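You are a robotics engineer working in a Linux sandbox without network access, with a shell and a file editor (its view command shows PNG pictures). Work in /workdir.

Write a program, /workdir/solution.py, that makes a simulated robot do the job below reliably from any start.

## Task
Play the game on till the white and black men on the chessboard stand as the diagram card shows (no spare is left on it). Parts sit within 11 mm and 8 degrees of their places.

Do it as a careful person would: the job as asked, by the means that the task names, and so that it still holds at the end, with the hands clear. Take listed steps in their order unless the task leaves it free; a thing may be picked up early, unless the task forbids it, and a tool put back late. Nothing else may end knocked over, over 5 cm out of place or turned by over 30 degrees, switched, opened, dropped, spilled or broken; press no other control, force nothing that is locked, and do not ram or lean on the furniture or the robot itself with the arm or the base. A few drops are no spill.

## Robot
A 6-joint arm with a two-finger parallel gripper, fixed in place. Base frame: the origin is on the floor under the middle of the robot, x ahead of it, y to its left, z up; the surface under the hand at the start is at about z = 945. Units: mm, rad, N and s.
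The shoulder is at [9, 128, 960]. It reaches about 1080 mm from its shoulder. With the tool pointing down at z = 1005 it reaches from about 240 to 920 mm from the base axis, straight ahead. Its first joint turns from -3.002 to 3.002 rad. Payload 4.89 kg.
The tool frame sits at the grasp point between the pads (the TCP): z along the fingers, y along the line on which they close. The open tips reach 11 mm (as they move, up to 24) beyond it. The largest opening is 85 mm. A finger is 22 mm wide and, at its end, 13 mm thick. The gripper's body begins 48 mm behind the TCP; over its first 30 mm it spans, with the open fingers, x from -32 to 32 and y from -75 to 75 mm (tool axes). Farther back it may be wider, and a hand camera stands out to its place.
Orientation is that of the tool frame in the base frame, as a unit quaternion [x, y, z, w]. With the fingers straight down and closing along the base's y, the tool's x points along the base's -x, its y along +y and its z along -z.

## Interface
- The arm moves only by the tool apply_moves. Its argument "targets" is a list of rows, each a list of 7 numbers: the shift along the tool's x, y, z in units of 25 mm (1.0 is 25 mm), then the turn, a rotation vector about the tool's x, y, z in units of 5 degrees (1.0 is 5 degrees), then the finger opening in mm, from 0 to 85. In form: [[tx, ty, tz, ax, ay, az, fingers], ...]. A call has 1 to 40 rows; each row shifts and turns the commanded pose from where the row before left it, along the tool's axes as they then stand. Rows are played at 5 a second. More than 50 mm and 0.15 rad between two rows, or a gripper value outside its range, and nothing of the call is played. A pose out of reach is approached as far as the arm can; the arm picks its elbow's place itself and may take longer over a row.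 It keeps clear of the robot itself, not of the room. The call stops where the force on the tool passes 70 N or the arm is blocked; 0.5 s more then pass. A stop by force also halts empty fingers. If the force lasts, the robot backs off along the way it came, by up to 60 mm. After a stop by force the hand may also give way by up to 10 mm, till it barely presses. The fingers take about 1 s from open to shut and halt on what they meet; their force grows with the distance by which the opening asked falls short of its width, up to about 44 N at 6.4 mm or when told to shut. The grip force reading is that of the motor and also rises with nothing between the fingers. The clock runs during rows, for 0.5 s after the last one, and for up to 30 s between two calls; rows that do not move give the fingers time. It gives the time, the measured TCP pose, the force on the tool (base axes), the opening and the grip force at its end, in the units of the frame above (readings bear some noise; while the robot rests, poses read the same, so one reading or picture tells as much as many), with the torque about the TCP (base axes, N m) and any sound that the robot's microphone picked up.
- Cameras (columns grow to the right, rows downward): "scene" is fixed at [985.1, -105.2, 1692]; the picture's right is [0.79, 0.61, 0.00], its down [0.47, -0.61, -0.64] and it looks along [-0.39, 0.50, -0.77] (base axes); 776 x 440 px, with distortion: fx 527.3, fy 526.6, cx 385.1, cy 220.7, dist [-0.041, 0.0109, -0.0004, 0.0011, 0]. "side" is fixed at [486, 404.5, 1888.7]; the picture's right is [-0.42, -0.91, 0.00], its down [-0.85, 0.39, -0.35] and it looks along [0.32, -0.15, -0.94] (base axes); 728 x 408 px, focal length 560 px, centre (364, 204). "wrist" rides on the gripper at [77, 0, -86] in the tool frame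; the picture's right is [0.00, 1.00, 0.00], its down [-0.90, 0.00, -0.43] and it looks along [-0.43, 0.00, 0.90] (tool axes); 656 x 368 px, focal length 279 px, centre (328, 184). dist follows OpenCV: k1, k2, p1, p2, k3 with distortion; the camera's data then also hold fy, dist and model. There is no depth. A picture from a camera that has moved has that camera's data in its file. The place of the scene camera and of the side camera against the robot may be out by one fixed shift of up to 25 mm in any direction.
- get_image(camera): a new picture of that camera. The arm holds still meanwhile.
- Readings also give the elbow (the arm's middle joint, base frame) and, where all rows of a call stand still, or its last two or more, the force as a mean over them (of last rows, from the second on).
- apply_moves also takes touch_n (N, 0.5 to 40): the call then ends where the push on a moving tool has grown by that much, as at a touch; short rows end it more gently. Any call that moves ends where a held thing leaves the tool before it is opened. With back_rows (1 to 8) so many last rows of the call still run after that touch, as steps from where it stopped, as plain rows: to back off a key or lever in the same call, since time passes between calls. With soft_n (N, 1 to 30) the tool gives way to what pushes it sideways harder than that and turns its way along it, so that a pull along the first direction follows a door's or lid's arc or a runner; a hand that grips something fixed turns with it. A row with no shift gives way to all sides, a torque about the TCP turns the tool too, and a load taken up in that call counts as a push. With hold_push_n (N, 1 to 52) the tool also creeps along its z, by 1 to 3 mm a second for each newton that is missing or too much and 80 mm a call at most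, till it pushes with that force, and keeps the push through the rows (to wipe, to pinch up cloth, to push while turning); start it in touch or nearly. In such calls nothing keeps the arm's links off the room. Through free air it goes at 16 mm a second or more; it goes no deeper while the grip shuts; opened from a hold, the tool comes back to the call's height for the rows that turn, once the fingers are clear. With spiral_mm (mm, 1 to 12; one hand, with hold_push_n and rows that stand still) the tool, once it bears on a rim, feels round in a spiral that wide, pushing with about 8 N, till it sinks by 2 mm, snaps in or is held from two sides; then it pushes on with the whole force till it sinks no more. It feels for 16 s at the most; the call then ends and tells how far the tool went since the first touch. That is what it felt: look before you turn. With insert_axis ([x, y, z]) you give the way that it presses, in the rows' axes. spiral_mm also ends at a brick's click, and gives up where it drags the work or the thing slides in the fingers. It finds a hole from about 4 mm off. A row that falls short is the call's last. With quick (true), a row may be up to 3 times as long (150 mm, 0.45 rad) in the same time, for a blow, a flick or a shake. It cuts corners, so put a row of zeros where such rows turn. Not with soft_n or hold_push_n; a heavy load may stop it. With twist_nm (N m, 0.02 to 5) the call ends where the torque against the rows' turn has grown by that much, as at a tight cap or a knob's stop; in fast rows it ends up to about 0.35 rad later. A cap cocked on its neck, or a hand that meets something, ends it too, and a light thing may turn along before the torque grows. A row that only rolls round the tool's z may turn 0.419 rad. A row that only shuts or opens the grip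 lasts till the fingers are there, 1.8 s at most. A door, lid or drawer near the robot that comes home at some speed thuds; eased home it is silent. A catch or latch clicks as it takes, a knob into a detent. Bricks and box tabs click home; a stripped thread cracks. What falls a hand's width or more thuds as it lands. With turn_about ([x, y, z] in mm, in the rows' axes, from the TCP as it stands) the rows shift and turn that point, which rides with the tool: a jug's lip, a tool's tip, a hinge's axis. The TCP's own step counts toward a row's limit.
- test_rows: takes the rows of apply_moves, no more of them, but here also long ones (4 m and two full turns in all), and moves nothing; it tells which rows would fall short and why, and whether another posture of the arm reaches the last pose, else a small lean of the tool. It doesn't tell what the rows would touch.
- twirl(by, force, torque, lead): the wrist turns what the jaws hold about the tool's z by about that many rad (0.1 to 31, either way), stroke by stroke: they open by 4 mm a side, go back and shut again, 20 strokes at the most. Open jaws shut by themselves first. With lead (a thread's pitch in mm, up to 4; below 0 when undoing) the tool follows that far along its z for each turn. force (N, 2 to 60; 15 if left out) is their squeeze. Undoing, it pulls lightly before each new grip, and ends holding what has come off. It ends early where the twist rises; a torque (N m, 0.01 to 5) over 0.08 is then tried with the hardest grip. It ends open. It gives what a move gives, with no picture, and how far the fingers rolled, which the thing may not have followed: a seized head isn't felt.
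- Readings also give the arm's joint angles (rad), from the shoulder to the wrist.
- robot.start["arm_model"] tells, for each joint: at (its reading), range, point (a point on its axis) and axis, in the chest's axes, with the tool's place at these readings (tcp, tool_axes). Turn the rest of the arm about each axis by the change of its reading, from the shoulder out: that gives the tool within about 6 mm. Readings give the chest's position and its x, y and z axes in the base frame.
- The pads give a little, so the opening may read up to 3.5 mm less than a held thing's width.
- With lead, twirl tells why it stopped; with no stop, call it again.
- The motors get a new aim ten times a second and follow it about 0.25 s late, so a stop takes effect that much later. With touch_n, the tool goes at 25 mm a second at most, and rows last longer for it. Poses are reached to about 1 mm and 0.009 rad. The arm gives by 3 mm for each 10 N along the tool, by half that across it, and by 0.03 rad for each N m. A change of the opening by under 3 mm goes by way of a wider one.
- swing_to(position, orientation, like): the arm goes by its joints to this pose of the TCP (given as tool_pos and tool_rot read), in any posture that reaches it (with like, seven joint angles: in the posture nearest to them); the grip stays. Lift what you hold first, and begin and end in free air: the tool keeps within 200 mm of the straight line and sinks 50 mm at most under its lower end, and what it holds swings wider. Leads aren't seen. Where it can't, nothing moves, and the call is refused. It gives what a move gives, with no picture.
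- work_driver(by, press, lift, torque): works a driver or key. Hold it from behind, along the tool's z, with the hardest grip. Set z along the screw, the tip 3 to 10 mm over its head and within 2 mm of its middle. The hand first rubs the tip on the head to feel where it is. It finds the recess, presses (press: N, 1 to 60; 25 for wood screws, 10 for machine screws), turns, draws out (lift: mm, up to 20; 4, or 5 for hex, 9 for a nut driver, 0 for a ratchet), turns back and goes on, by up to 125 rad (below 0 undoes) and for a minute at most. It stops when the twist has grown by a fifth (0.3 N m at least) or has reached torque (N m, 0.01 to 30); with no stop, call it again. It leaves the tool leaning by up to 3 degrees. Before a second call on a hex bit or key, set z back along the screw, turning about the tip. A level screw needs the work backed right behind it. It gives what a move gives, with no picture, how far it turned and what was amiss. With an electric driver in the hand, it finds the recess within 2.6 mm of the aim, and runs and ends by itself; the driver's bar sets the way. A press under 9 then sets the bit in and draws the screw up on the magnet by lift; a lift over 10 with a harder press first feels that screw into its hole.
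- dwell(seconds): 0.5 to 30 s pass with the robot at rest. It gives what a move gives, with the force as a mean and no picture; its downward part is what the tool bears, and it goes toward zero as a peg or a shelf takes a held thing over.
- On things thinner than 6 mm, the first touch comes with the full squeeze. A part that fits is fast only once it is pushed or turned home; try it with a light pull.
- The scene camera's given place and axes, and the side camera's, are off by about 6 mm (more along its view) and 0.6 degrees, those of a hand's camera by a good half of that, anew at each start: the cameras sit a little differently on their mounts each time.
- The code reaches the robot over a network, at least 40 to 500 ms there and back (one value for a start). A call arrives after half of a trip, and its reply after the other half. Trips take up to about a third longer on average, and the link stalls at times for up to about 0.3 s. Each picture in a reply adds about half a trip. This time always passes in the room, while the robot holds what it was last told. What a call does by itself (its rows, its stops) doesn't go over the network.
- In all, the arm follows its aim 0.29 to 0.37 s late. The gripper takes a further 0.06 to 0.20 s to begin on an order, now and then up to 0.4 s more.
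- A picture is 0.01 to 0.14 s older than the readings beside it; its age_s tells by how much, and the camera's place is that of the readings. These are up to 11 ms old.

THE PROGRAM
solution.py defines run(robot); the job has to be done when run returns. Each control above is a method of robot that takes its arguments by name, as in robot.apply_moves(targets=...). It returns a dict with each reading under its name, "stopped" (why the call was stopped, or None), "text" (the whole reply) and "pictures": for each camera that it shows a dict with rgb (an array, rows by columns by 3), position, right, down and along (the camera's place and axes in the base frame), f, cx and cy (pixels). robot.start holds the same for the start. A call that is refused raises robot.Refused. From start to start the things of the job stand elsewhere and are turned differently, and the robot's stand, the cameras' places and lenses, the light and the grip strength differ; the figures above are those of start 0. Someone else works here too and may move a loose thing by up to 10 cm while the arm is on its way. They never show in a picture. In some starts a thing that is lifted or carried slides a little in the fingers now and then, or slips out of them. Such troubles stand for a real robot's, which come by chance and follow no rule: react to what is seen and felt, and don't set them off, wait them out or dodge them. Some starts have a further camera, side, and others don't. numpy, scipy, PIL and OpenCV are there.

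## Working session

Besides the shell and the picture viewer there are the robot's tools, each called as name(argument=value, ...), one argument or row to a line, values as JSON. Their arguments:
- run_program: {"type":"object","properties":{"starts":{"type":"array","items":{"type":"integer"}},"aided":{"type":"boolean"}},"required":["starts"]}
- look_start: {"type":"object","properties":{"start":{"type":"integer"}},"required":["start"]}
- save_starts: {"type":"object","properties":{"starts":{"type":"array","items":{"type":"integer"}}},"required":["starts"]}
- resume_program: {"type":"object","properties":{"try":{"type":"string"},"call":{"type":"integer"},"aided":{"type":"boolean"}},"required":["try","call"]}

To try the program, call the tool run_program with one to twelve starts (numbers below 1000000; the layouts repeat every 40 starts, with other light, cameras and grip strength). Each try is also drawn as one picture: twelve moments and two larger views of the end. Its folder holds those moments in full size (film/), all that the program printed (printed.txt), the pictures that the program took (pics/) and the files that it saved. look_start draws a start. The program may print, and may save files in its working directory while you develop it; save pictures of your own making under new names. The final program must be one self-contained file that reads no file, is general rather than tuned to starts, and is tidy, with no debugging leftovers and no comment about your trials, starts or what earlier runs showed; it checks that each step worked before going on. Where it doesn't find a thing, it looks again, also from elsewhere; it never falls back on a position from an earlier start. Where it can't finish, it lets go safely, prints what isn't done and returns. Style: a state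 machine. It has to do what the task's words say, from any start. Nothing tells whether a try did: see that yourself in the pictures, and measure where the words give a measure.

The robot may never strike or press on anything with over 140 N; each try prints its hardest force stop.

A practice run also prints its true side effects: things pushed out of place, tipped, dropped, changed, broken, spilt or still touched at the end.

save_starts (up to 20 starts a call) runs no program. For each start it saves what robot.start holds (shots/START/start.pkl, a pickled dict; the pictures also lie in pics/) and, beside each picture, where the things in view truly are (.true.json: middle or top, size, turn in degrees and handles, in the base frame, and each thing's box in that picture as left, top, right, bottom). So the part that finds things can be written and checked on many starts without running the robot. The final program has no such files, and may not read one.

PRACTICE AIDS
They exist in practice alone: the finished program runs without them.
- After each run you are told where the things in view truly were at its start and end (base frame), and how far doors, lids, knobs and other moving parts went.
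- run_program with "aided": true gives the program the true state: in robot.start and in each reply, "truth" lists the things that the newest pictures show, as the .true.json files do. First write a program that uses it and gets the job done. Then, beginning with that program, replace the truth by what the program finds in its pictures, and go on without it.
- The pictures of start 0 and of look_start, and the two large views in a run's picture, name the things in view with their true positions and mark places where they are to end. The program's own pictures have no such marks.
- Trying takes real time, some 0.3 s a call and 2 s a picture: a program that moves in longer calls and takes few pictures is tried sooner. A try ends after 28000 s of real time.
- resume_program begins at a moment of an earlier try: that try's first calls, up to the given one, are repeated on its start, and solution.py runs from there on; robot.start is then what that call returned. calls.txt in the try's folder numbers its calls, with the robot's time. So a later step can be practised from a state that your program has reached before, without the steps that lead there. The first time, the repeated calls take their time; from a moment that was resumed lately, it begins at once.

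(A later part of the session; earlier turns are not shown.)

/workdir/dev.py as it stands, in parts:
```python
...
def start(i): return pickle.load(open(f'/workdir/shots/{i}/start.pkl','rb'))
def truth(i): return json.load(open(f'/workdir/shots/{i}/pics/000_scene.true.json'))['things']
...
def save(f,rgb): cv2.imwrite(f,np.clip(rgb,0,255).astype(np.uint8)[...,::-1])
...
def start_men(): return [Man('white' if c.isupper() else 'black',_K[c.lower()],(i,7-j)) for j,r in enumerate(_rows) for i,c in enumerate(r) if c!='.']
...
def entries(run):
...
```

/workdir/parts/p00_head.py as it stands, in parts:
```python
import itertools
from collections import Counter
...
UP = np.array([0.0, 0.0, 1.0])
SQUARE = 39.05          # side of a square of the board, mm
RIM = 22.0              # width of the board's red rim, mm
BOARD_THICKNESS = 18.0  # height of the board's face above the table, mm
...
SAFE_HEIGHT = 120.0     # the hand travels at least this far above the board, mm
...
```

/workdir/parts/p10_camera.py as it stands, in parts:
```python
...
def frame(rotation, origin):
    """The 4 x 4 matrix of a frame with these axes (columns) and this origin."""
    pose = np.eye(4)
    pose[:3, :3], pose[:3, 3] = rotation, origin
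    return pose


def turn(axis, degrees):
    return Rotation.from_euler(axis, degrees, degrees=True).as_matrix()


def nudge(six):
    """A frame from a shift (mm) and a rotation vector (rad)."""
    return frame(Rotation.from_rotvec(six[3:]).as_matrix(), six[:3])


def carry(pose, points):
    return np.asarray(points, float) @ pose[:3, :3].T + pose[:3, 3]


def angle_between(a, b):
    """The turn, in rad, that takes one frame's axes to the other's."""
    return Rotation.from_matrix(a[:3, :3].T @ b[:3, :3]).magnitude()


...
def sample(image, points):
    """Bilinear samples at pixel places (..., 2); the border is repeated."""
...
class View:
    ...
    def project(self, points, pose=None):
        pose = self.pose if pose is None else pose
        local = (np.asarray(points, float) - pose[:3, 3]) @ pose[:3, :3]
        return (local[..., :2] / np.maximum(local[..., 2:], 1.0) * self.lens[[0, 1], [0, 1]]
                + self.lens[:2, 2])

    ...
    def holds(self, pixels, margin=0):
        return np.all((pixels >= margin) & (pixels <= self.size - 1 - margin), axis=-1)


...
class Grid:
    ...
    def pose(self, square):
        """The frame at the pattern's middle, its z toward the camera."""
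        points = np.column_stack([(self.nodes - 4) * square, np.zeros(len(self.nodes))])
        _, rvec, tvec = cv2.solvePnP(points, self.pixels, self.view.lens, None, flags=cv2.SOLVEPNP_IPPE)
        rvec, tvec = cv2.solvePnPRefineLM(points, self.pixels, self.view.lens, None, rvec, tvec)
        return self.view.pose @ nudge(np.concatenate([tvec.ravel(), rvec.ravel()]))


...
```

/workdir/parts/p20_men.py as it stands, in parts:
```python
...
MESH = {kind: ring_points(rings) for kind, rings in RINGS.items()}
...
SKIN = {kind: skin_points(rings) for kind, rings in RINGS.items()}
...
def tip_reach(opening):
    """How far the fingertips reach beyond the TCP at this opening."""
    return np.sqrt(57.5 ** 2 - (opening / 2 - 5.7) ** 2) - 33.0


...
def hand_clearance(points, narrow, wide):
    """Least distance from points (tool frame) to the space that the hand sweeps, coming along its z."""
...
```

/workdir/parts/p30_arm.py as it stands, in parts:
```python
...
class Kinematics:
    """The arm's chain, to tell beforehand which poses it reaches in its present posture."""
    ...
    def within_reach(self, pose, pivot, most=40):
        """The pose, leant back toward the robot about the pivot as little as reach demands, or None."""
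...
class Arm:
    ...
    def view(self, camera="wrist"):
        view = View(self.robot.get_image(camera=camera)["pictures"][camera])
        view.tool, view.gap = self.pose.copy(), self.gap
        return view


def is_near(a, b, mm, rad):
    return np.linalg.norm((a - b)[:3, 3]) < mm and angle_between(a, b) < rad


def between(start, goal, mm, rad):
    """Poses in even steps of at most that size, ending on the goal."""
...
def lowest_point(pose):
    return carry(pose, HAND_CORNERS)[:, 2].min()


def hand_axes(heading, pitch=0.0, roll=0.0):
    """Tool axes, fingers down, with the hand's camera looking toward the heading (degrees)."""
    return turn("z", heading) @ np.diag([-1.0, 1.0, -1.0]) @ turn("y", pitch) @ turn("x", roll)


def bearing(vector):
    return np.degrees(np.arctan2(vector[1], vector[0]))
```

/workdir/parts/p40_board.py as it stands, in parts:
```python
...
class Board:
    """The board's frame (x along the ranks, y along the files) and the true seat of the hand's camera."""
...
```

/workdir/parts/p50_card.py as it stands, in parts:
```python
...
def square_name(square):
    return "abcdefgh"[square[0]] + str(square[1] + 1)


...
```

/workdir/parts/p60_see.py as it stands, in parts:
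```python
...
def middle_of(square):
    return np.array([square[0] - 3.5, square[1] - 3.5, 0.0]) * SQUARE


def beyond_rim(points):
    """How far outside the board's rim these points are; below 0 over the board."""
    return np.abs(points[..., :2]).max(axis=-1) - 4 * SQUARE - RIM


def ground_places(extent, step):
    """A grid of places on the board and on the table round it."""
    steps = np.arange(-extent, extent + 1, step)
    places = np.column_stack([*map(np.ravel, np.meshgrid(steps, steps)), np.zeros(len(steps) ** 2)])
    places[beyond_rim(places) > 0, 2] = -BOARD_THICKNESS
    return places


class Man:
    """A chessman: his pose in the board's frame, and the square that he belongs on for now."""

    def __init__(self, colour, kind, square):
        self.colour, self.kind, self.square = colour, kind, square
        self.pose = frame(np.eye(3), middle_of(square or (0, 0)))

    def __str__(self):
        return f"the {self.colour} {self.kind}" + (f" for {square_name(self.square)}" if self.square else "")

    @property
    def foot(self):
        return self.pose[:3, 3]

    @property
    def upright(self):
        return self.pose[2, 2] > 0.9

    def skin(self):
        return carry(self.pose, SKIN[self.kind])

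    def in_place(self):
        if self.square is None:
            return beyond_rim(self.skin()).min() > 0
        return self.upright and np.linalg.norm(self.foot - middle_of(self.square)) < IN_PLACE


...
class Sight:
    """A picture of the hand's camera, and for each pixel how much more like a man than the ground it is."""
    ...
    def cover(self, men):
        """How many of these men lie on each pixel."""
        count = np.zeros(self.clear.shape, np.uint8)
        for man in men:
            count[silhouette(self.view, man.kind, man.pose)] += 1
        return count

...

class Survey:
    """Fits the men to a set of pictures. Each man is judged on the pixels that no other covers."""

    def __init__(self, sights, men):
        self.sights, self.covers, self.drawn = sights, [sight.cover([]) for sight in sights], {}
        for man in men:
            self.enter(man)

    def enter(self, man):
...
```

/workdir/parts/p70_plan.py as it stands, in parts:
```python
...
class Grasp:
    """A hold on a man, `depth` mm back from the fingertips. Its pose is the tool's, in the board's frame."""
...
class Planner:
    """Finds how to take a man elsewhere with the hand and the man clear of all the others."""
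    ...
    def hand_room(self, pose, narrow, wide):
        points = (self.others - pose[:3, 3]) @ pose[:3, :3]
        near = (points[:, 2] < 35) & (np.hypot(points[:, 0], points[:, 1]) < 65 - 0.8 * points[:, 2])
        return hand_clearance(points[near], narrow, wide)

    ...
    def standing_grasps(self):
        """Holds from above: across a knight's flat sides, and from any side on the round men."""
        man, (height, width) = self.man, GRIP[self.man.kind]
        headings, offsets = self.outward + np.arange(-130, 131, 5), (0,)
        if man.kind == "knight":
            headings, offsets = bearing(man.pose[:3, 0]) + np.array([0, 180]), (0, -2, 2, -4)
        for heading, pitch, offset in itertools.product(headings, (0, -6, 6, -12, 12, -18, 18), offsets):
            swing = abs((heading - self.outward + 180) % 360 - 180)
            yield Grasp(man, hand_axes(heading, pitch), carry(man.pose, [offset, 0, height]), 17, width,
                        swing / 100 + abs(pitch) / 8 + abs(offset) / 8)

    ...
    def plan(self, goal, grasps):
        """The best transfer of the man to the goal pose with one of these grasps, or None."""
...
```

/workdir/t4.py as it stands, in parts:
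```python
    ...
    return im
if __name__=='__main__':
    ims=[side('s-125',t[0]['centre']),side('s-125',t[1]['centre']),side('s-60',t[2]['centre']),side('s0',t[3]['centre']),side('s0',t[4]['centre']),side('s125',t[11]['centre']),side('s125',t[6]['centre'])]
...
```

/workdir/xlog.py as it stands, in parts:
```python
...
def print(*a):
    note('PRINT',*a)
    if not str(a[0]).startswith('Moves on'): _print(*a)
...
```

View /workdir/v/fm.png

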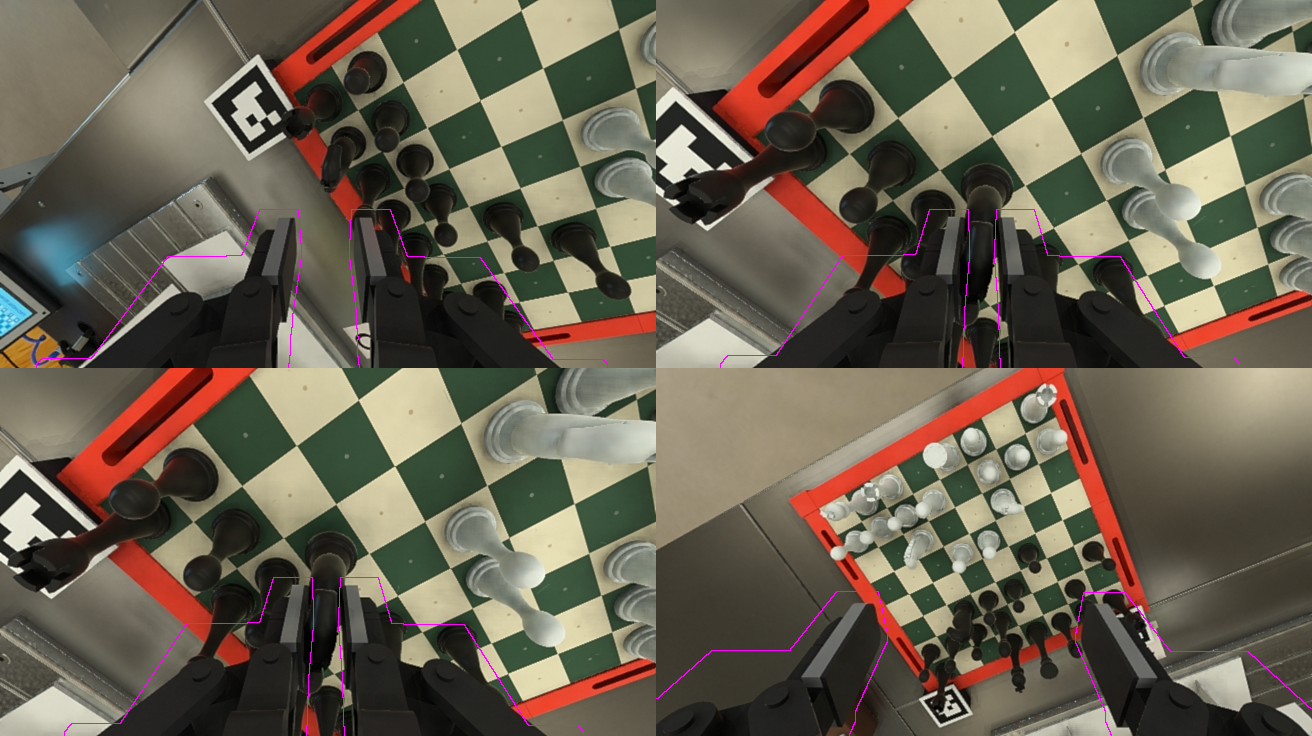

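```bash
cd /workdir && cat > t11.py <<'E'
from dev import *
import sys
def layout(i):
    st=start(i); th=truth(i)
    rk=sorted([t['centre'] for t in th if t['name']=='chess rook'])
    b=Board(); R=turn('z',-44)
    if len(rk)==2: c=np.mean(rk,axis=0)+R@[0,3.5*SQUARE,0]
    else: return None
    c[2]=963.5; b.pose=frame(R,c)
    men=start_men()
    for m in men:
        if m.kind=='knight': m.pose[:3,:3]=turn('z',{'b8':-46,'f3':58,'b1':153,'g8':-31}[square_name(m.square)])
    return Kinematics(st),b,men
def sq(n): return ('abcdefgh'.index(n[0]),int(n[1])-1)
MOVES=[(sq(a),sq(b)) for a,b in (m.split('-') for m in 'g8-f6 b1-c3 e7-e6 f1-e2 f8-e7 e1-g1 h1-f1 a7-a6'.split())]
if __name__=='__main__':
  for i in map(int,sys.argv[1:]):
    L=layout(i)
    if L is None: print(i,'none'); continue
    chain,b,men=L; out=[]
    for s,e in MOVES:
        m=next(m for m in men if m.square==s); m.square=e
        t=time.time(); P=Planner(chain,b,m,men); goal=frame(m.pose[:3,:3],middle_of(e))
        T=P.plan(goal,P.standing_grasps())
        if T:
            g=T.grasp; room=min([P.hand_room(p,g.width,g.taking) for p in T.way_in]+[P.hand_room(p,g.width,g.leaving) for p in T.way_out])
            lift=max(p[2,3] for p in T.way_across)-T.way_across[0][2,3]
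            out.append(f'{square_name(s)} r{room:.1f} l{lift:.0f} t{np.degrees(np.arccos(-T.way_in[-1][2,2])):.0f}/{np.degrees(angle_between(T.way_in[-1],g.pose)):.0f} d{tip_reach(g.width)-g.along:.0f} {time.time()-t:.0f}s')
        else: out.append(f'{square_name(s)} NONE {time.time()-t:.0f}s')
        m.pose=goal
    print(i,round(np.linalg.norm(b.pose[:2,3])),' | '.join(out),flush=True)
E
python - <<'E'
p='/workdir/parts/p70_plan.py'; s=open(p).read()
s=s.replace('''        for heading, pitch, offset in itertools.product(headings, (0, -6, 6, -12, 12, -18, 18), offsets):
            swing = abs((heading - self.outward + 180) % 360 - 180)
            yield Grasp(man, hand_axes(heading, pitch), carry(man.pose, [offset, 0, height]), 17, width,
                        swing / 100 + abs(pitch) / 8 + abs(offset) / 8)''','''        pitches = (0, -6, 6, -12, 12, -18, 18)
        for heading, pitch, offset, depth in itertools.product(headings, pitches, offsets, (17, 13, 9)):
            swing = abs((heading - self.outward + 180) % 360 - 180)
            yield Grasp(man, hand_axes(heading, pitch), carry(man.pose, [offset, 0, height]), depth, width,
                        swing / 100 + abs(pitch) / 8 + abs(offset) / 8 + (17 - depth) / 4)''')
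open(p,'w').write(s)
E
(python t11.py 0 3 5 6 10 > /tmp/a.txt &  python t11.py 17 21 19 27 4 > /tmp/b.txt; wait); cat /tmp/a.txt /tmp/b.txt
```

```text
0 789 g8 r4.0 l76 t10/10 d17 5s | b1 r3.1 l74 t0/0 d17 1s | e7 r2.2 l14 t0/0 d9 3s | f1 r6.7 l32 t6/0 d13 4s | f8 r5.2 l32 t18/0 d17 5s | e1 r6.8 l14 t6/0 d17 4s | h1 r6.0 l110 t0/0 d13 5s | a7 r7.4 l14 t6/0 d17 4s
3 755 g8 r2.8 l74 t12/0 d17 3s | b1 r3.1 l74 t0/0 d17 1s | e7 r2.2 l14 t0/0 d9 4s | f1 r6.7 l32 t6/0 d13 5s | f8 r6.4 l32 t6/0 d13 6s | e1 r6.9 l14 t6/0 d17 6s | h1 r5.9 l110 t0/0 d13 5s | a7 r7.4 l14 t6/0 d17 5s
5 768 g8 r4.0 l75 t4/4 d17 6s | b1 r3.1 l74 t0/0 d17 1s | e7 r2.4 l14 t0/0 d9 5s | f1 r6.7 l32 t6/0 d13 5s | f8 r6.9 l32 t6/0 d13 5s | e1 r7.3 l14 t6/0 d17 5s | h1 r5.3 l110 t0/0 d17 6s | a7 r7.2 l14 t6/0 d17 4s
6 768 g8 r4.0 l75 t4/4 d17 6s | b1 r3.1 l74 t0/0 d17 1s | e7 r2.4 l14 t0/0 d9 5s | f1 r6.7 l32 t6/0 d13 5s | f8 r6.9 l32 t6/0 d13 6s | e1 r7.3 l14 t6/0 d17 6s | h1 r5.3 l110 t0/0 d17 6s | a7 r7.2 l14 t6/0 d17 5s
10 715 g8 r3.9 l74 t0/0 d17 1s | b1 r3.1 l74 t0/0 d17 1s | e7 r2.3 l14 t0/0 d9 5s | f1 r7.0 l32 t6/0 d13 4s | f8 r7.2 l32 t6/0 d13 4s | e1 r6.8 l14 t6/0 d17 4s | h1 r5.2 l110 t0/0 d17 4s | a7 r6.8 l14 t6/0 d17 4s
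17 769 g8 r4.0 l75 t4/4 d17 4s | b1 r3.1 l74 t0/0 d17 1s | e7 r2.1 l14 t0/0 d9 3s | f1 r6.7 l32 t6/0 d13 3s | f8 r6.5 l32 t6/0 d13 4s | e1 r6.8 l14 t6/0 d17 4s | h1 r6.0 l110 t0/0 d13 4s | a7 r7.4 l14 t6/0 d17 5s
21 750 g8 r4.2 l74 t6/0 d17 2s | b1 r3.1 l74 t0/0 d17 1s | e7 r2.1 l14 t0/0 d9 4s | f1 r6.8 l32 t12/0 d17 5s | f8 r6.8 l32 t12/0 d17 5s | e1 r6.6 l14 t6/0 d17 6s | h1 r5.1 l110 t0/0 d17 5s | a7 r7.0 l14 t6/0 d17 4s
19 657 g8 r3.9 l74 t0/0 d17 1s | b1 r3.1 l74 t0/0 d17 1s | e7 r2.4 l14 t0/0 d9 4s | f1 r6.5 l32 t6/0 d13 5s | f8 r6.6 l32 t6/0 d13 5s | e1 r7.1 l14 t6/0 d17 5s | h1 r5.4 l110 t0/0 d17 6s | a7 r7.3 l14 t6/0 d17 6s
27 715 g8 r3.9 l74 t0/0 d17 1s | b1 r3.1 l74 t0/0 d17 1s | e7 r2.3 l14 t0/0 d9 5s | f1 r7.1 l32 t6/0 d13 5s | f8 r7.2 l32 t6/0 d13 5s | e1 r6.8 l14 t6/0 d17 6s | h1 r5.2 l110 t0/0 d17 7s | a7 r6.8 l14 t6/0 d17 6s
4 726 g8 r3.9 l74 t0/0 d17 2s | b1 r3.1 l74 t0/0 d17 1s | e7 r2.4 l14 t0/0 d9 5s | f1 r6.8 l32 t6/0 d13 5s | f8 r7.0 l32 t6/0 d13 5s | e1 r7.1 l14 t6/0 d17 5s | h1 r5.3 l110 t0/0 d17 6s | a7 r7.0 l14 t6/0 d17 4s
```

```bash
cd /workdir && cat > t12.py <<'E'
from dev import *
from scipy.ndimage import maximum_filter
print(start(0)['arm_model']['range'])
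ims=[]
for run in ['010_start0','010_start19','011_start3']:
    es,pal=entries(run); es=[e for e in es if e[0]!='held'][-6:]
    b=es[-1][2]; men=es[-1][3]
    places=ground_places(360,3); n=int(np.sqrt(len(places))); places[:,2]=-18
    R=[];C=[]
    for _,v,_,_,_,_ in es:
        if v.gap<80: continue
        s=Sight(v,b); px=v.project(places)
        lev=cv2.GaussianBlur(s.tones[...,0],(0,0),1.5); rough=np.hypot(*np.gradient(lev))
        ok=cv2.erode((s.clear&(s.cover(men)==0)&(s.ground==3)).astype(np.uint8),np.ones((11,11))).astype(np.float32)
        seen=(sample(ok,px)>0.99)&v.holds(px,3)
        R.append(np.where(seen,sample(rough,px),np.nan)); C.append(np.where(seen[:,None],sample(v.rgb,px),np.nan))
    mx=np.nanmax(R,axis=0); im=np.dstack([mx.reshape(n,n)/0.06*255]*3); im[np.isnan(im[...,0])]=(255,0,0)
    ims.append(np.vstack([np.nan_to_num(np.nanmedian(C,axis=0)).reshape(n,n,3)[::-1],im[::-1]]))
save('v/clut.png',cv2.resize(np.hstack(ims),None,fx=2,fy=2))
E
python t12.py 2>&1 | grep -v -i warn | head
```

```text
  mx=np.nanmax(R,axis=0); im=np.dstack([mx.reshape(n,n)/0.06*255]*3); im[np.isnan(im[...,0])]=(255,0,0)
  ims.append(np.vstack([np.nan_to_num(np.nanmedian(C,axis=0)).reshape(n,n,3)[::-1],im[::-1]]))
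[[-2.96706, 2.96706], [-1.65806, 1.95477], [0.0, 0.0], [0.03491, 2.86234], [-1.15192, 4.76475], [-2.96706, 2.96706], [-3.05433, 3.05433]]
```

View /workdir/v/clut.png

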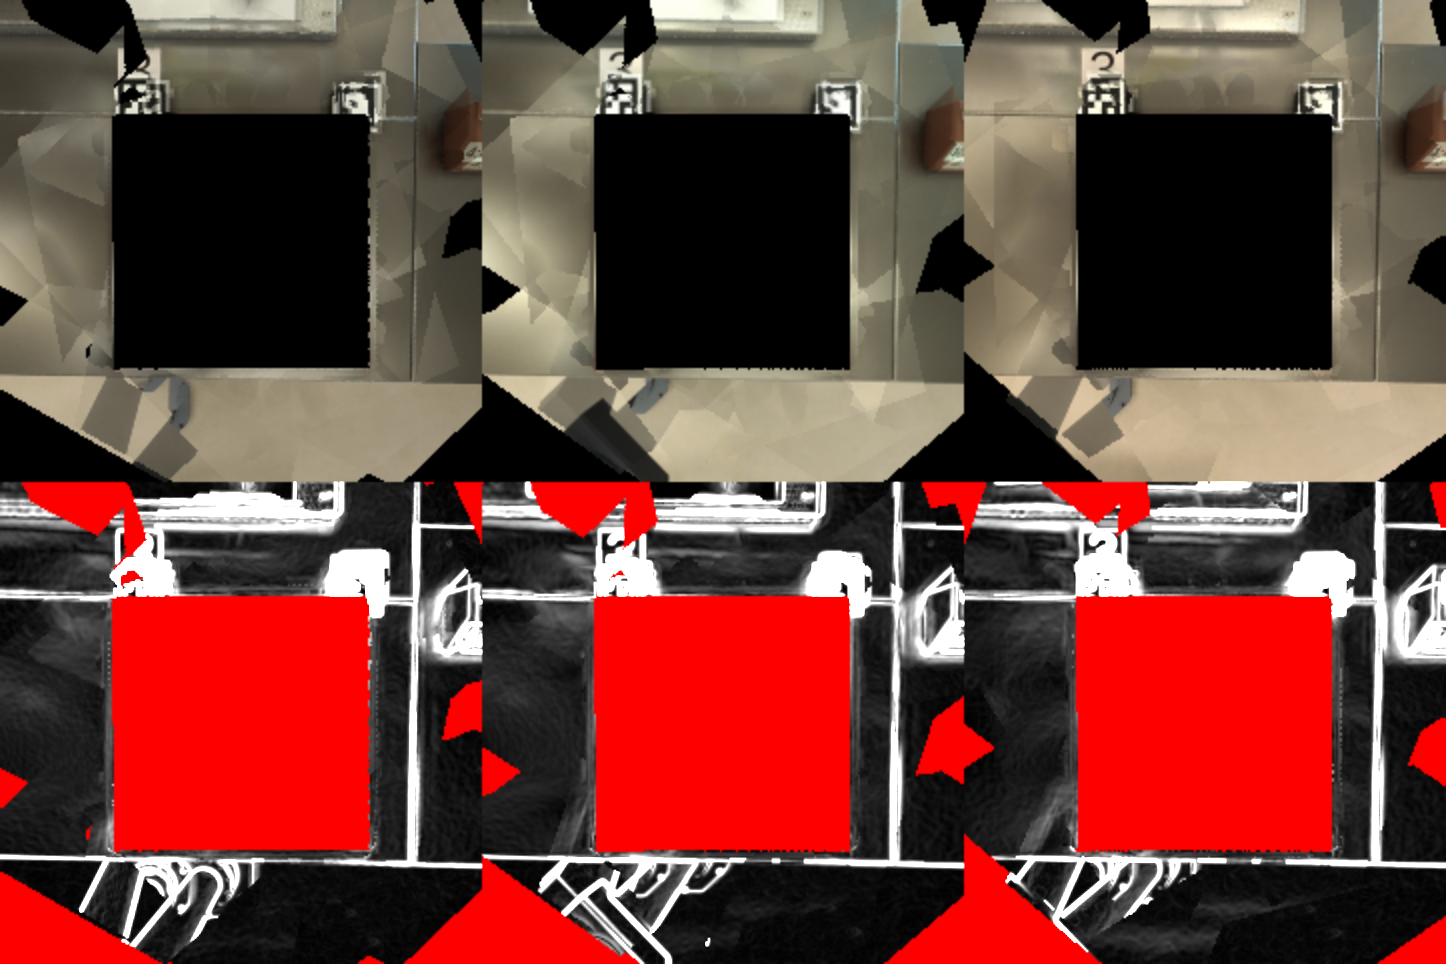

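```bash
cd /workdir && cat > parts/p70_plan.py <<'E'
# ---------------------------------------------------------------- planning a transfer

# Height at which a standing man is held, and his width there (mm).
GRIP = {"pawn": (53, 15), "rook": (62, 18), "knight": (57, 16.5), "bishop": (67, 16), "queen": (83, 21),
        "king": (72, 18)}
LYING_KNIGHT_GRIP = (35, 29)
LEAST_ROOM, AMPLE_ROOM = 0.5, 7.0   # between the hand and the other men, mm


def raised(pose, height):
    return frame(pose[:3, :3], pose[:3, 3] + height * UP)


class Grasp:
    """A hold on a man, `depth` mm back from the fingertips. Its pose is the tool's, in the board's frame."""

    def __init__(self, man, axes, point, depth, width, cost):
        self.along = tip_reach(width) - depth
        self.pose, self.width, self.cost = frame(axes, point - self.along * axes[:, 2]), width, cost
        self.held = np.linalg.inv(self.pose) @ man.pose
        self.taking, self.leaving = width + 9, width + 6


@dataclass
class Transfer:
    """The tool's poses, in the board's frame, for taking one man to a goal."""
    man: Man
    goal: np.ndarray
    grasp: Grasp
    way_in: list
    way_across: list
    way_out: list
    cost: float


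class Planner:
    """Finds how to take a man elsewhere with the hand and the man clear of all the others."""

    def __init__(self, chain, board, man, men, clutter, failed):
        self.chain, self.board, self.man, self.clutter, self.failed = chain, board, man, clutter, failed
        self.others = [other for other in men if other is not man]
        self.outward = bearing(board.pose[:3, 3]) - bearing(board.pose[:3, 0])
        self.obstacles = self.tree = None

    # ---- what to do with the man

    def to_square(self):
        """Onto his square, facing as he does unless there is no room so."""
        goals = [(frame(turn("z", spin) @ self.man.pose[:3, :3], middle_of(self.man.square)),
                  4 + abs(spin) / 40 if spin else 0) for spin in (0, -20, 20, -45, 45, -70, 70, -90, 90)]
        return self.plan(goals, self.standing_grasps())

    def set_aside(self):
        """Standing, to a free place: off the board if he is a spare."""
        places = [place for place in self.free_places() if self.man.square or beyond_rim(place) > 0]
        goals = [(frame(self.man.pose[:3, :3], place), rank / 4) for rank, place in enumerate(places[:8])]
        return self.plan(goals, self.standing_grasps())

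    def lay_aside(self):
        """Lying as he does, to a free place, with his head away from the board's middle."""
        head = bearing(self.man.pose[:3, 2])
        height = self.man.foot[2] - self.man.skin()[:, 2].min()
        goals = [(frame(turn("z", bearing(place) - head + spin) @ self.man.pose[:3, :3], place + height * UP),
                  rank / 2 + abs(spin) / 20)
                 for rank, place in enumerate(self.free_places()[:6]) for spin in (0, -20, 20)]
        return self.plan(goals, self.lying_grasps_from_above())

    def stand_up(self):
        """From lying onto his foot at a free place, held at a slant from beyond his head."""
        goals = [(frame(turn("z", heading), place), rank / 2)
                 for rank, place in enumerate(self.free_places()[:6]) for heading in range(0, 360, 20)]
        walls = [self.clutter + height * UP for height in range(0, 100, 12)]
        return self.plan(goals, self.lying_grasps((50, 45), (180,)), walls)

    def in_the_way(self):
        """The fewest men who would have to go to make room for a grasp and on his square."""
        grasps = self.standing_grasps()[::5] if self.man.upright else self.lying_grasps_from_above()
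        near = [other for other in self.others if np.linalg.norm(other.foot - self.man.foot) < 160]
        blockers = [[other for other in near if hand_clearance(carry(np.linalg.inv(grasp.pose), other.skin()),
                                                               grasp.width, grasp.taking) < 1.5] for grasp in grasps]
        squatters = [other for other in self.others if self.man.upright and self.man.square
                     and np.linalg.norm(other.foot - middle_of(self.man.square)) < 33]
        return min(blockers, key=len) + squatters

    def free_places(self):
        """Places on the board or the table that are well clear of everything, the roomiest first."""
        places = ground_places(240, 12)
        outside = beyond_rim(places)
        taken = [self.clutter] + [other.skin() for other in self.others]
        taken += [middle_of(other.square) for other in self.others if other.square]
        room = cKDTree(np.vstack(taken)[:, :2]).query(places[:, :2])[0]
        free = np.where(outside > 0, (outside > 35) & (room > outside + 5), (outside < -RIM - 15) & (room > 40))
        chosen = []
        for place in places[free][np.argsort(-room[free])]:
            if all(np.linalg.norm(place - other) > 30 for other in chosen):
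                chosen.append(place)
        return chosen

    # ---- grasps

    def standing_grasps(self):
        """Holds from above: across a knight's flat sides, and from any side on the round men."""
        man, (height, width) = self.man, GRIP[self.man.kind]
        headings, offsets = self.outward + np.arange(-130, 131, 5), (0,)
        if man.kind == "knight":
            headings, offsets = bearing(man.pose[:3, 0]) + np.array([0, 180]), (0, -2, 2, -4)
        choices = itertools.product(headings, (0, -6, 6, -12, 12, -18, 18), offsets, (17, 13, 9))
        return [Grasp(man, hand_axes(heading, pitch), carry(man.pose, [offset, 0, height]), depth, width,
                      abs((heading - self.outward + 180) % 360 - 180) / 100
                      + abs(pitch) / 8 + abs(offset) / 8 + (17 - depth) / 4)
                for heading, pitch, offset, depth in choices]

    def lying_grasps(self, slants, sides):
        """Holds across a lying man, the fingertips just off the ground, the hand slanting toward his head."""
        height, width = LYING_KNIGHT_GRIP if self.man.kind == "knight" else GRIP[self.man.kind]
        point, grasps = carry(self.man.pose, [0, 0, height]), []
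        clearance = point[2] - ground_level(point) - 1.5
        for slant, side in itertools.product(slants, sides):
            axes = hand_axes(bearing(self.man.pose[:3, 2]), slant) @ turn("z", side)
            tips = point - clearance * UP + 11 * abs(axes[2, 0]) * UP
            grasps.append(Grasp(self.man, axes, tips + 3 * axes[:, 2] * [1, 1, 0], 0, width, abs(slant) / 20))
        return grasps

    def lying_grasps_from_above(self):
        return self.lying_grasps((0, -8, 8, -16, 16), (0, 180))

    # ---- room and reach

    def reachable(self, pose, along, most=30):
        """The pose, leant about a point this far along the tool as little as reach demands, or None."""
        pose = self.board.pose @ pose
        leant = self.chain.within_reach(pose, carry(pose, [0, 0, along]), most)
        return None if leant is None else np.linalg.inv(self.board.pose) @ leant

    def all_reachable(self, poses, along):
        track = []
        for pose in poses:
            track.append(self.reachable(pose, along))
            if track[-1] is None:
                return []
        return track

    def hand_room(self, pose, narrow, wide):
        points = (self.obstacles - pose[:3, 3]) @ pose[:3, :3]
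        near = (points[:, 2] < 35) & (np.hypot(points[:, 0], points[:, 1]) < 65 - 0.8 * points[:, 2])
        return min(hand_clearance(points[near], narrow, wide), AMPLE_ROOM)

    def man_room(self, pose):
        return self.tree.query(carry(pose, SKIN[self.man.kind]), distance_upper_bound=12)[0].min()

    def way_down(self, pose, width, opening):
        """Poses from above the men down to this one, along the tool's z, and the room on that way."""
        back = max(SAFE_HEIGHT - lowest_point(pose), 1) / -pose[2, 2]
        steps = [pose @ nudge([0, 0, -far, 0, 0, 0]) for far in np.linspace(back, 0, 2 + int(back / 20))]
        track = self.all_reachable(steps, tip_reach(opening))
        return track, min((self.hand_room(pose, width, opening) for pose in track), default=0)

    def way_over(self, pick, place, grasp):
        """The lowest clear way, up, across and down, between two poses; empty if there is none."""
        margin = min(4.0, *(self.man_room(pose @ grasp.held) - 0.5 for pose in (pick, place)))

        def underside(pose):
            return min(carry(pose @ grasp.held, MESH[self.man.kind])[..., 2].min(), lowest_point(pose))

        def clear(pose):
            return (underside(pose) > 10 and self.hand_room(pose, grasp.width, grasp.width) > 3
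                    and all(self.man_room(raised(pose @ grasp.held, -sag)) > margin for sag in (0, 7)))

        for height in range(14, 140, 6):
            start, end = (raised(pose, height - underside(pose)) for pose in (pick, place))
            if not all(map(clear, between(start, end, 7, 0.1))):
                continue
            across = self.all_reachable([start] + between(start, end, 12, 0.1), grasp.along)
            if all(map(clear, across)):
                up, down = (self.all_reachable([low] + between(low, high, 15, 1)[:-1], grasp.along)
                            for low, high in ((pick, start), (place, end)))
                return up + across + down[::-1] if up and across and down else []
        return []

    # ---- the search

    def work_out(self, goal, grasp, cost):
        """The transfer to this goal with this grasp, or None."""
        pick = self.reachable(grasp.pose, grasp.along, 14 if self.man.upright else 0)
        place = self.reachable(goal @ np.linalg.inv(grasp.held), grasp.held[2, 3], 6 if self.man.upright else 0)
        if pick is None or place is None:
            return None
        way_in, room_in = self.way_down(pick, grasp.width, grasp.taking)
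        way_out, room_out = self.way_down(place, grasp.width, grasp.leaving)
        way = min(room_in, room_out) > LEAST_ROOM and self.way_over(pick, place, grasp)
        if not way:
            return None
        lift = max(pose[2, 3] for pose in way) - max(pick[2, 3], place[2, 3])
        lean = angle_between(pick, grasp.pose) + angle_between(place @ grasp.held, goal)
        return Transfer(self.man, goal, grasp, way_in, way, way_out[::-1],
                        cost - min(room_in, room_out) + lift / 15 + 20 * lean)

    def promising(self, goals, grasps):
        """Goal, grasp and cost of each pairing that leaves the hand room at both ends, the best first."""
        queue, numbers = [], itertools.count()
        for grasp in grasps:
            room = self.hand_room(grasp.pose, grasp.width, grasp.taking)
            penalty = grasp.cost + 3 * sum(is_near(grasp.pose, pose, 12, 0.3) for pose in self.failed)
            queue += [(cost + penalty - room, next(numbers), room, False, goal, grasp)
                      for goal, cost in goals if room > LEAST_ROOM]
        heapq.heapify(queue)
        while queue:
            rating, number, room, checked, goal, grasp = heapq.heappop(queue)
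            if checked:
                yield goal, grasp, rating + room
                continue
            left = min(room, self.hand_room(goal @ np.linalg.inv(grasp.held), grasp.width, grasp.leaving))
            if left > LEAST_ROOM:
                heapq.heappush(queue, (rating + room - left, number, left, True, goal, grasp))

    def plan(self, goals, grasps, walls=()):
        """The best transfer to one of the goals (pose, cost) with one of the grasps, or None."""
        self.obstacles = np.vstack([BOARD_EDGE, *walls] + [other.skin() for other in self.others])
        self.tree, found = cKDTree(self.obstacles), []
        goals = [(goal, cost) for goal, cost in goals if self.man_room(goal) > 2]
        for goal, grasp, cost in itertools.islice(self.promising(goals, grasps), 400):
            if not any(angle_between(grasp.pose, other.grasp.pose) < 0.6 for other in found):
                found += filter(None, [self.work_out(goal, grasp, cost)])
            if found and cost - AMPLE_ROOM > min(other.cost for other in found) or len(found) == 3:
                break
        return min(found, key=lambda transfer: transfer.cost, default=None)


E
python - <<'E'
p='/workdir/parts/p00_head.py'; s=open(p).read(); s=s.replace('import itertools','import heapq\nimport itertools'); open(p,'w').write(s)
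p='/workdir/parts/p60_see.py'; s=open(p).read()
a=s.index('def ground_places'); b=s.index('class Man:')
s=s[:a]+'''def ground_level(points):
    return np.where(beyond_rim(points) > 0, -BOARD_THICKNESS, 0.0)


def ground_places(extent, step):
    """A grid of places on the board and on the table round it."""
    steps = np.arange(-extent, extent + 1, step)
    places = np.column_stack([*map(np.ravel, np.meshgrid(steps, steps))])
    return np.column_stack([places, ground_level(places)])


BOARD_EDGE = np.array([turn("z", side) @ [along, 4 * SQUARE + RIM, depth] for side in (0, 90, 180, 270)
                       for along in np.linspace(-1, 1, 70) * (4 * SQUARE + RIM) for depth in (-1, -10)])


'''+s[b:]
a=s.index('class Survey:')
s=s[:a]+'''def find_clutter(sights, men):
    """The places round the board where the pictures do not show bare table, apart from the men's."""
    places = ground_places(344, 8)
    apart = cKDTree(np.vstack([man.skin()[:, :2] for man in men])).query(places[:, :2])[0] > 20
    places = places[apart & (beyond_rim(places) > 14)]
    seen = rough = np.zeros(len(places), bool)
    for sight in sights:
        pixels = sight.view.project(places)
        table = sight.clear & (sight.ground == 3) & (sight.cover(men) == 0)
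        edges = np.hypot(*np.gradient(cv2.GaussianBlur(sight.tones[..., 0], (0, 0), 1.5)))
        shown = sight.view.holds(pixels, 3) & (sample(cv2.erode(table.astype(np.uint8), np.ones((15, 15))), pixels) > 0)
        seen, rough = seen | shown, rough | shown & (sample(cv2.dilate(edges, np.ones((5, 5))), pixels) > 0.05)
    return places[rough | ~seen]


'''+s[a:]
open(p,'w').write(s)
p='/workdir/t11.py'; s=open(p).read()
s=s.replace("P=Planner(chain,b,m,men); goal=frame(m.pose[:3,:3],middle_of(e))","P=Planner(chain,b,m,men,None,[]); goal=frame(m.pose[:3,:3],middle_of(e))").replace("P.plan(goal,P.standing_grasps())","P.to_square()").replace("d{tip_reach","s{np.degrees(angle_between(T.goal,goal)):.0f} d{tip_reach")
open(p,'w').write(s)
E
(python t11.py 0 3 5 10 > /tmp/a.txt &  python t11.py 17 21 19 4 > /tmp/b.txt; wait); cat /tmp/a.txt /tmp/b.txt
```

```text
0 789 g8 r4.3 l76 t10/10 s0 d17 2s | b1 r3.5 l74 t0/0 s0 d17 2s | e7 r5.8 l20 t0/0 s45 d17 3s | f1 r6.9 l32 t6/0 s0 d13 3s | f8 r6.4 l33 t8/4 s0 d13 3s | e1 r6.8 l14 t6/0 s0 d17 2s | h1 r6.1 l110 t0/0 s0 d13 3s | a7 r7.0 l14 t6/0 s0 d17 2s
3 755 g8 r4.2 l74 t2/2 s0 d17 2s | b1 r3.5 l74 t0/0 s0 d17 2s | e7 r5.8 l20 t0/0 s45 d17 3s | f1 r6.8 l32 t6/0 s0 d13 3s | f8 r6.6 l32 t6/0 s0 d13 3s | e1 r6.9 l14 t6/0 s0 d17 3s | h1 r6.0 l110 t0/0 s0 d13 3s | a7 r7.0 l14 t6/0 s0 d17 2s
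5 768 g8 r4.3 l75 t4/4 s0 d17 3s | b1 r3.5 l74 t0/0 s0 d17 2s | e7 r5.7 l14 t0/0 s45 d17 3s | f1 r6.7 l32 t6/0 s0 d13 2s | f8 r7.0 l32 t6/0 s0 d13 3s | e1 r7.0 l14 t6/0 s0 d17 2s | h1 r5.3 l110 t0/0 s0 d17 3s | a7 r7.0 l14 t6/0 s0 d17 2s
10 715 g8 r4.1 l74 t0/0 s0 d17 2s | b1 r3.5 l74 t0/0 s0 d17 2s | e7 r5.6 l14 t0/0 s45 d17 3s | f1 r7.0 l32 t6/0 s0 d13 3s | f8 r6.8 l32 t12/0 s0 d17 3s | e1 r6.9 l14 t6/0 s0 d17 2s | h1 r5.2 l110 t0/0 s0 d17 3s | a7 r7.0 l14 t6/0 s0 d17 2s
17 769 g8 r4.3 l75 t4/4 s0 d17 3s | b1 r3.5 l74 t0/0 s0 d17 2s | e7 r5.8 l20 t0/0 s45 d17 4s | f1 r6.9 l32 t6/0 s0 d13 3s | f8 r6.6 l32 t6/0 s0 d13 4s | e1 r6.8 l14 t6/0 s0 d17 3s | h1 r6.1 l110 t0/0 s0 d13 3s | a7 r7.0 l14 t6/0 s0 d17 3s
21 750 g8 r4.2 l74 t2/2 s0 d17 2s | b1 r3.5 l74 t0/0 s0 d17 1s | e7 r5.5 l14 t0/0 s45 d17 3s | f1 r6.8 l32 t12/0 s0 d17 2s | f8 r6.8 l32 t12/0 s0 d17 3s | e1 r6.6 l14 t6/0 s0 d17 2s | h1 r5.1 l110 t0/0 s0 d17 2s | a7 r7.0 l14 t6/0 s0 d17 2s
19 657 g8 r4.1 l74 t0/0 s0 d17 1s | b1 r3.5 l74 t0/0 s0 d17 2s | e7 r5.8 l14 t0/0 s45 d17 3s | f1 r6.6 l32 t6/0 s0 d13 3s | f8 r6.7 l32 t6/0 s0 d13 3s | e1 r7.0 l14 t6/0 s0 d17 2s | h1 r5.8 l110 t0/0 s0 d13 3s | a7 r7.0 l14 t6/0 s0 d17 3s
4 726 g8 r4.1 l74 t0/0 s0 d17 2s | b1 r3.5 l74 t0/0 s0 d17 2s | e7 r5.7 l14 t0/0 s45 d17 3s | f1 r6.9 l32 t6/0 s0 d13 2s | f8 r7.0 l32 t6/0 s0 d13 3s | e1 r7.0 l14 t6/0 s0 d17 2s | h1 r5.3 l110 t0/0 s0 d17 3s | a7 r7.0 l14 t6/0 s0 d17 2s
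```

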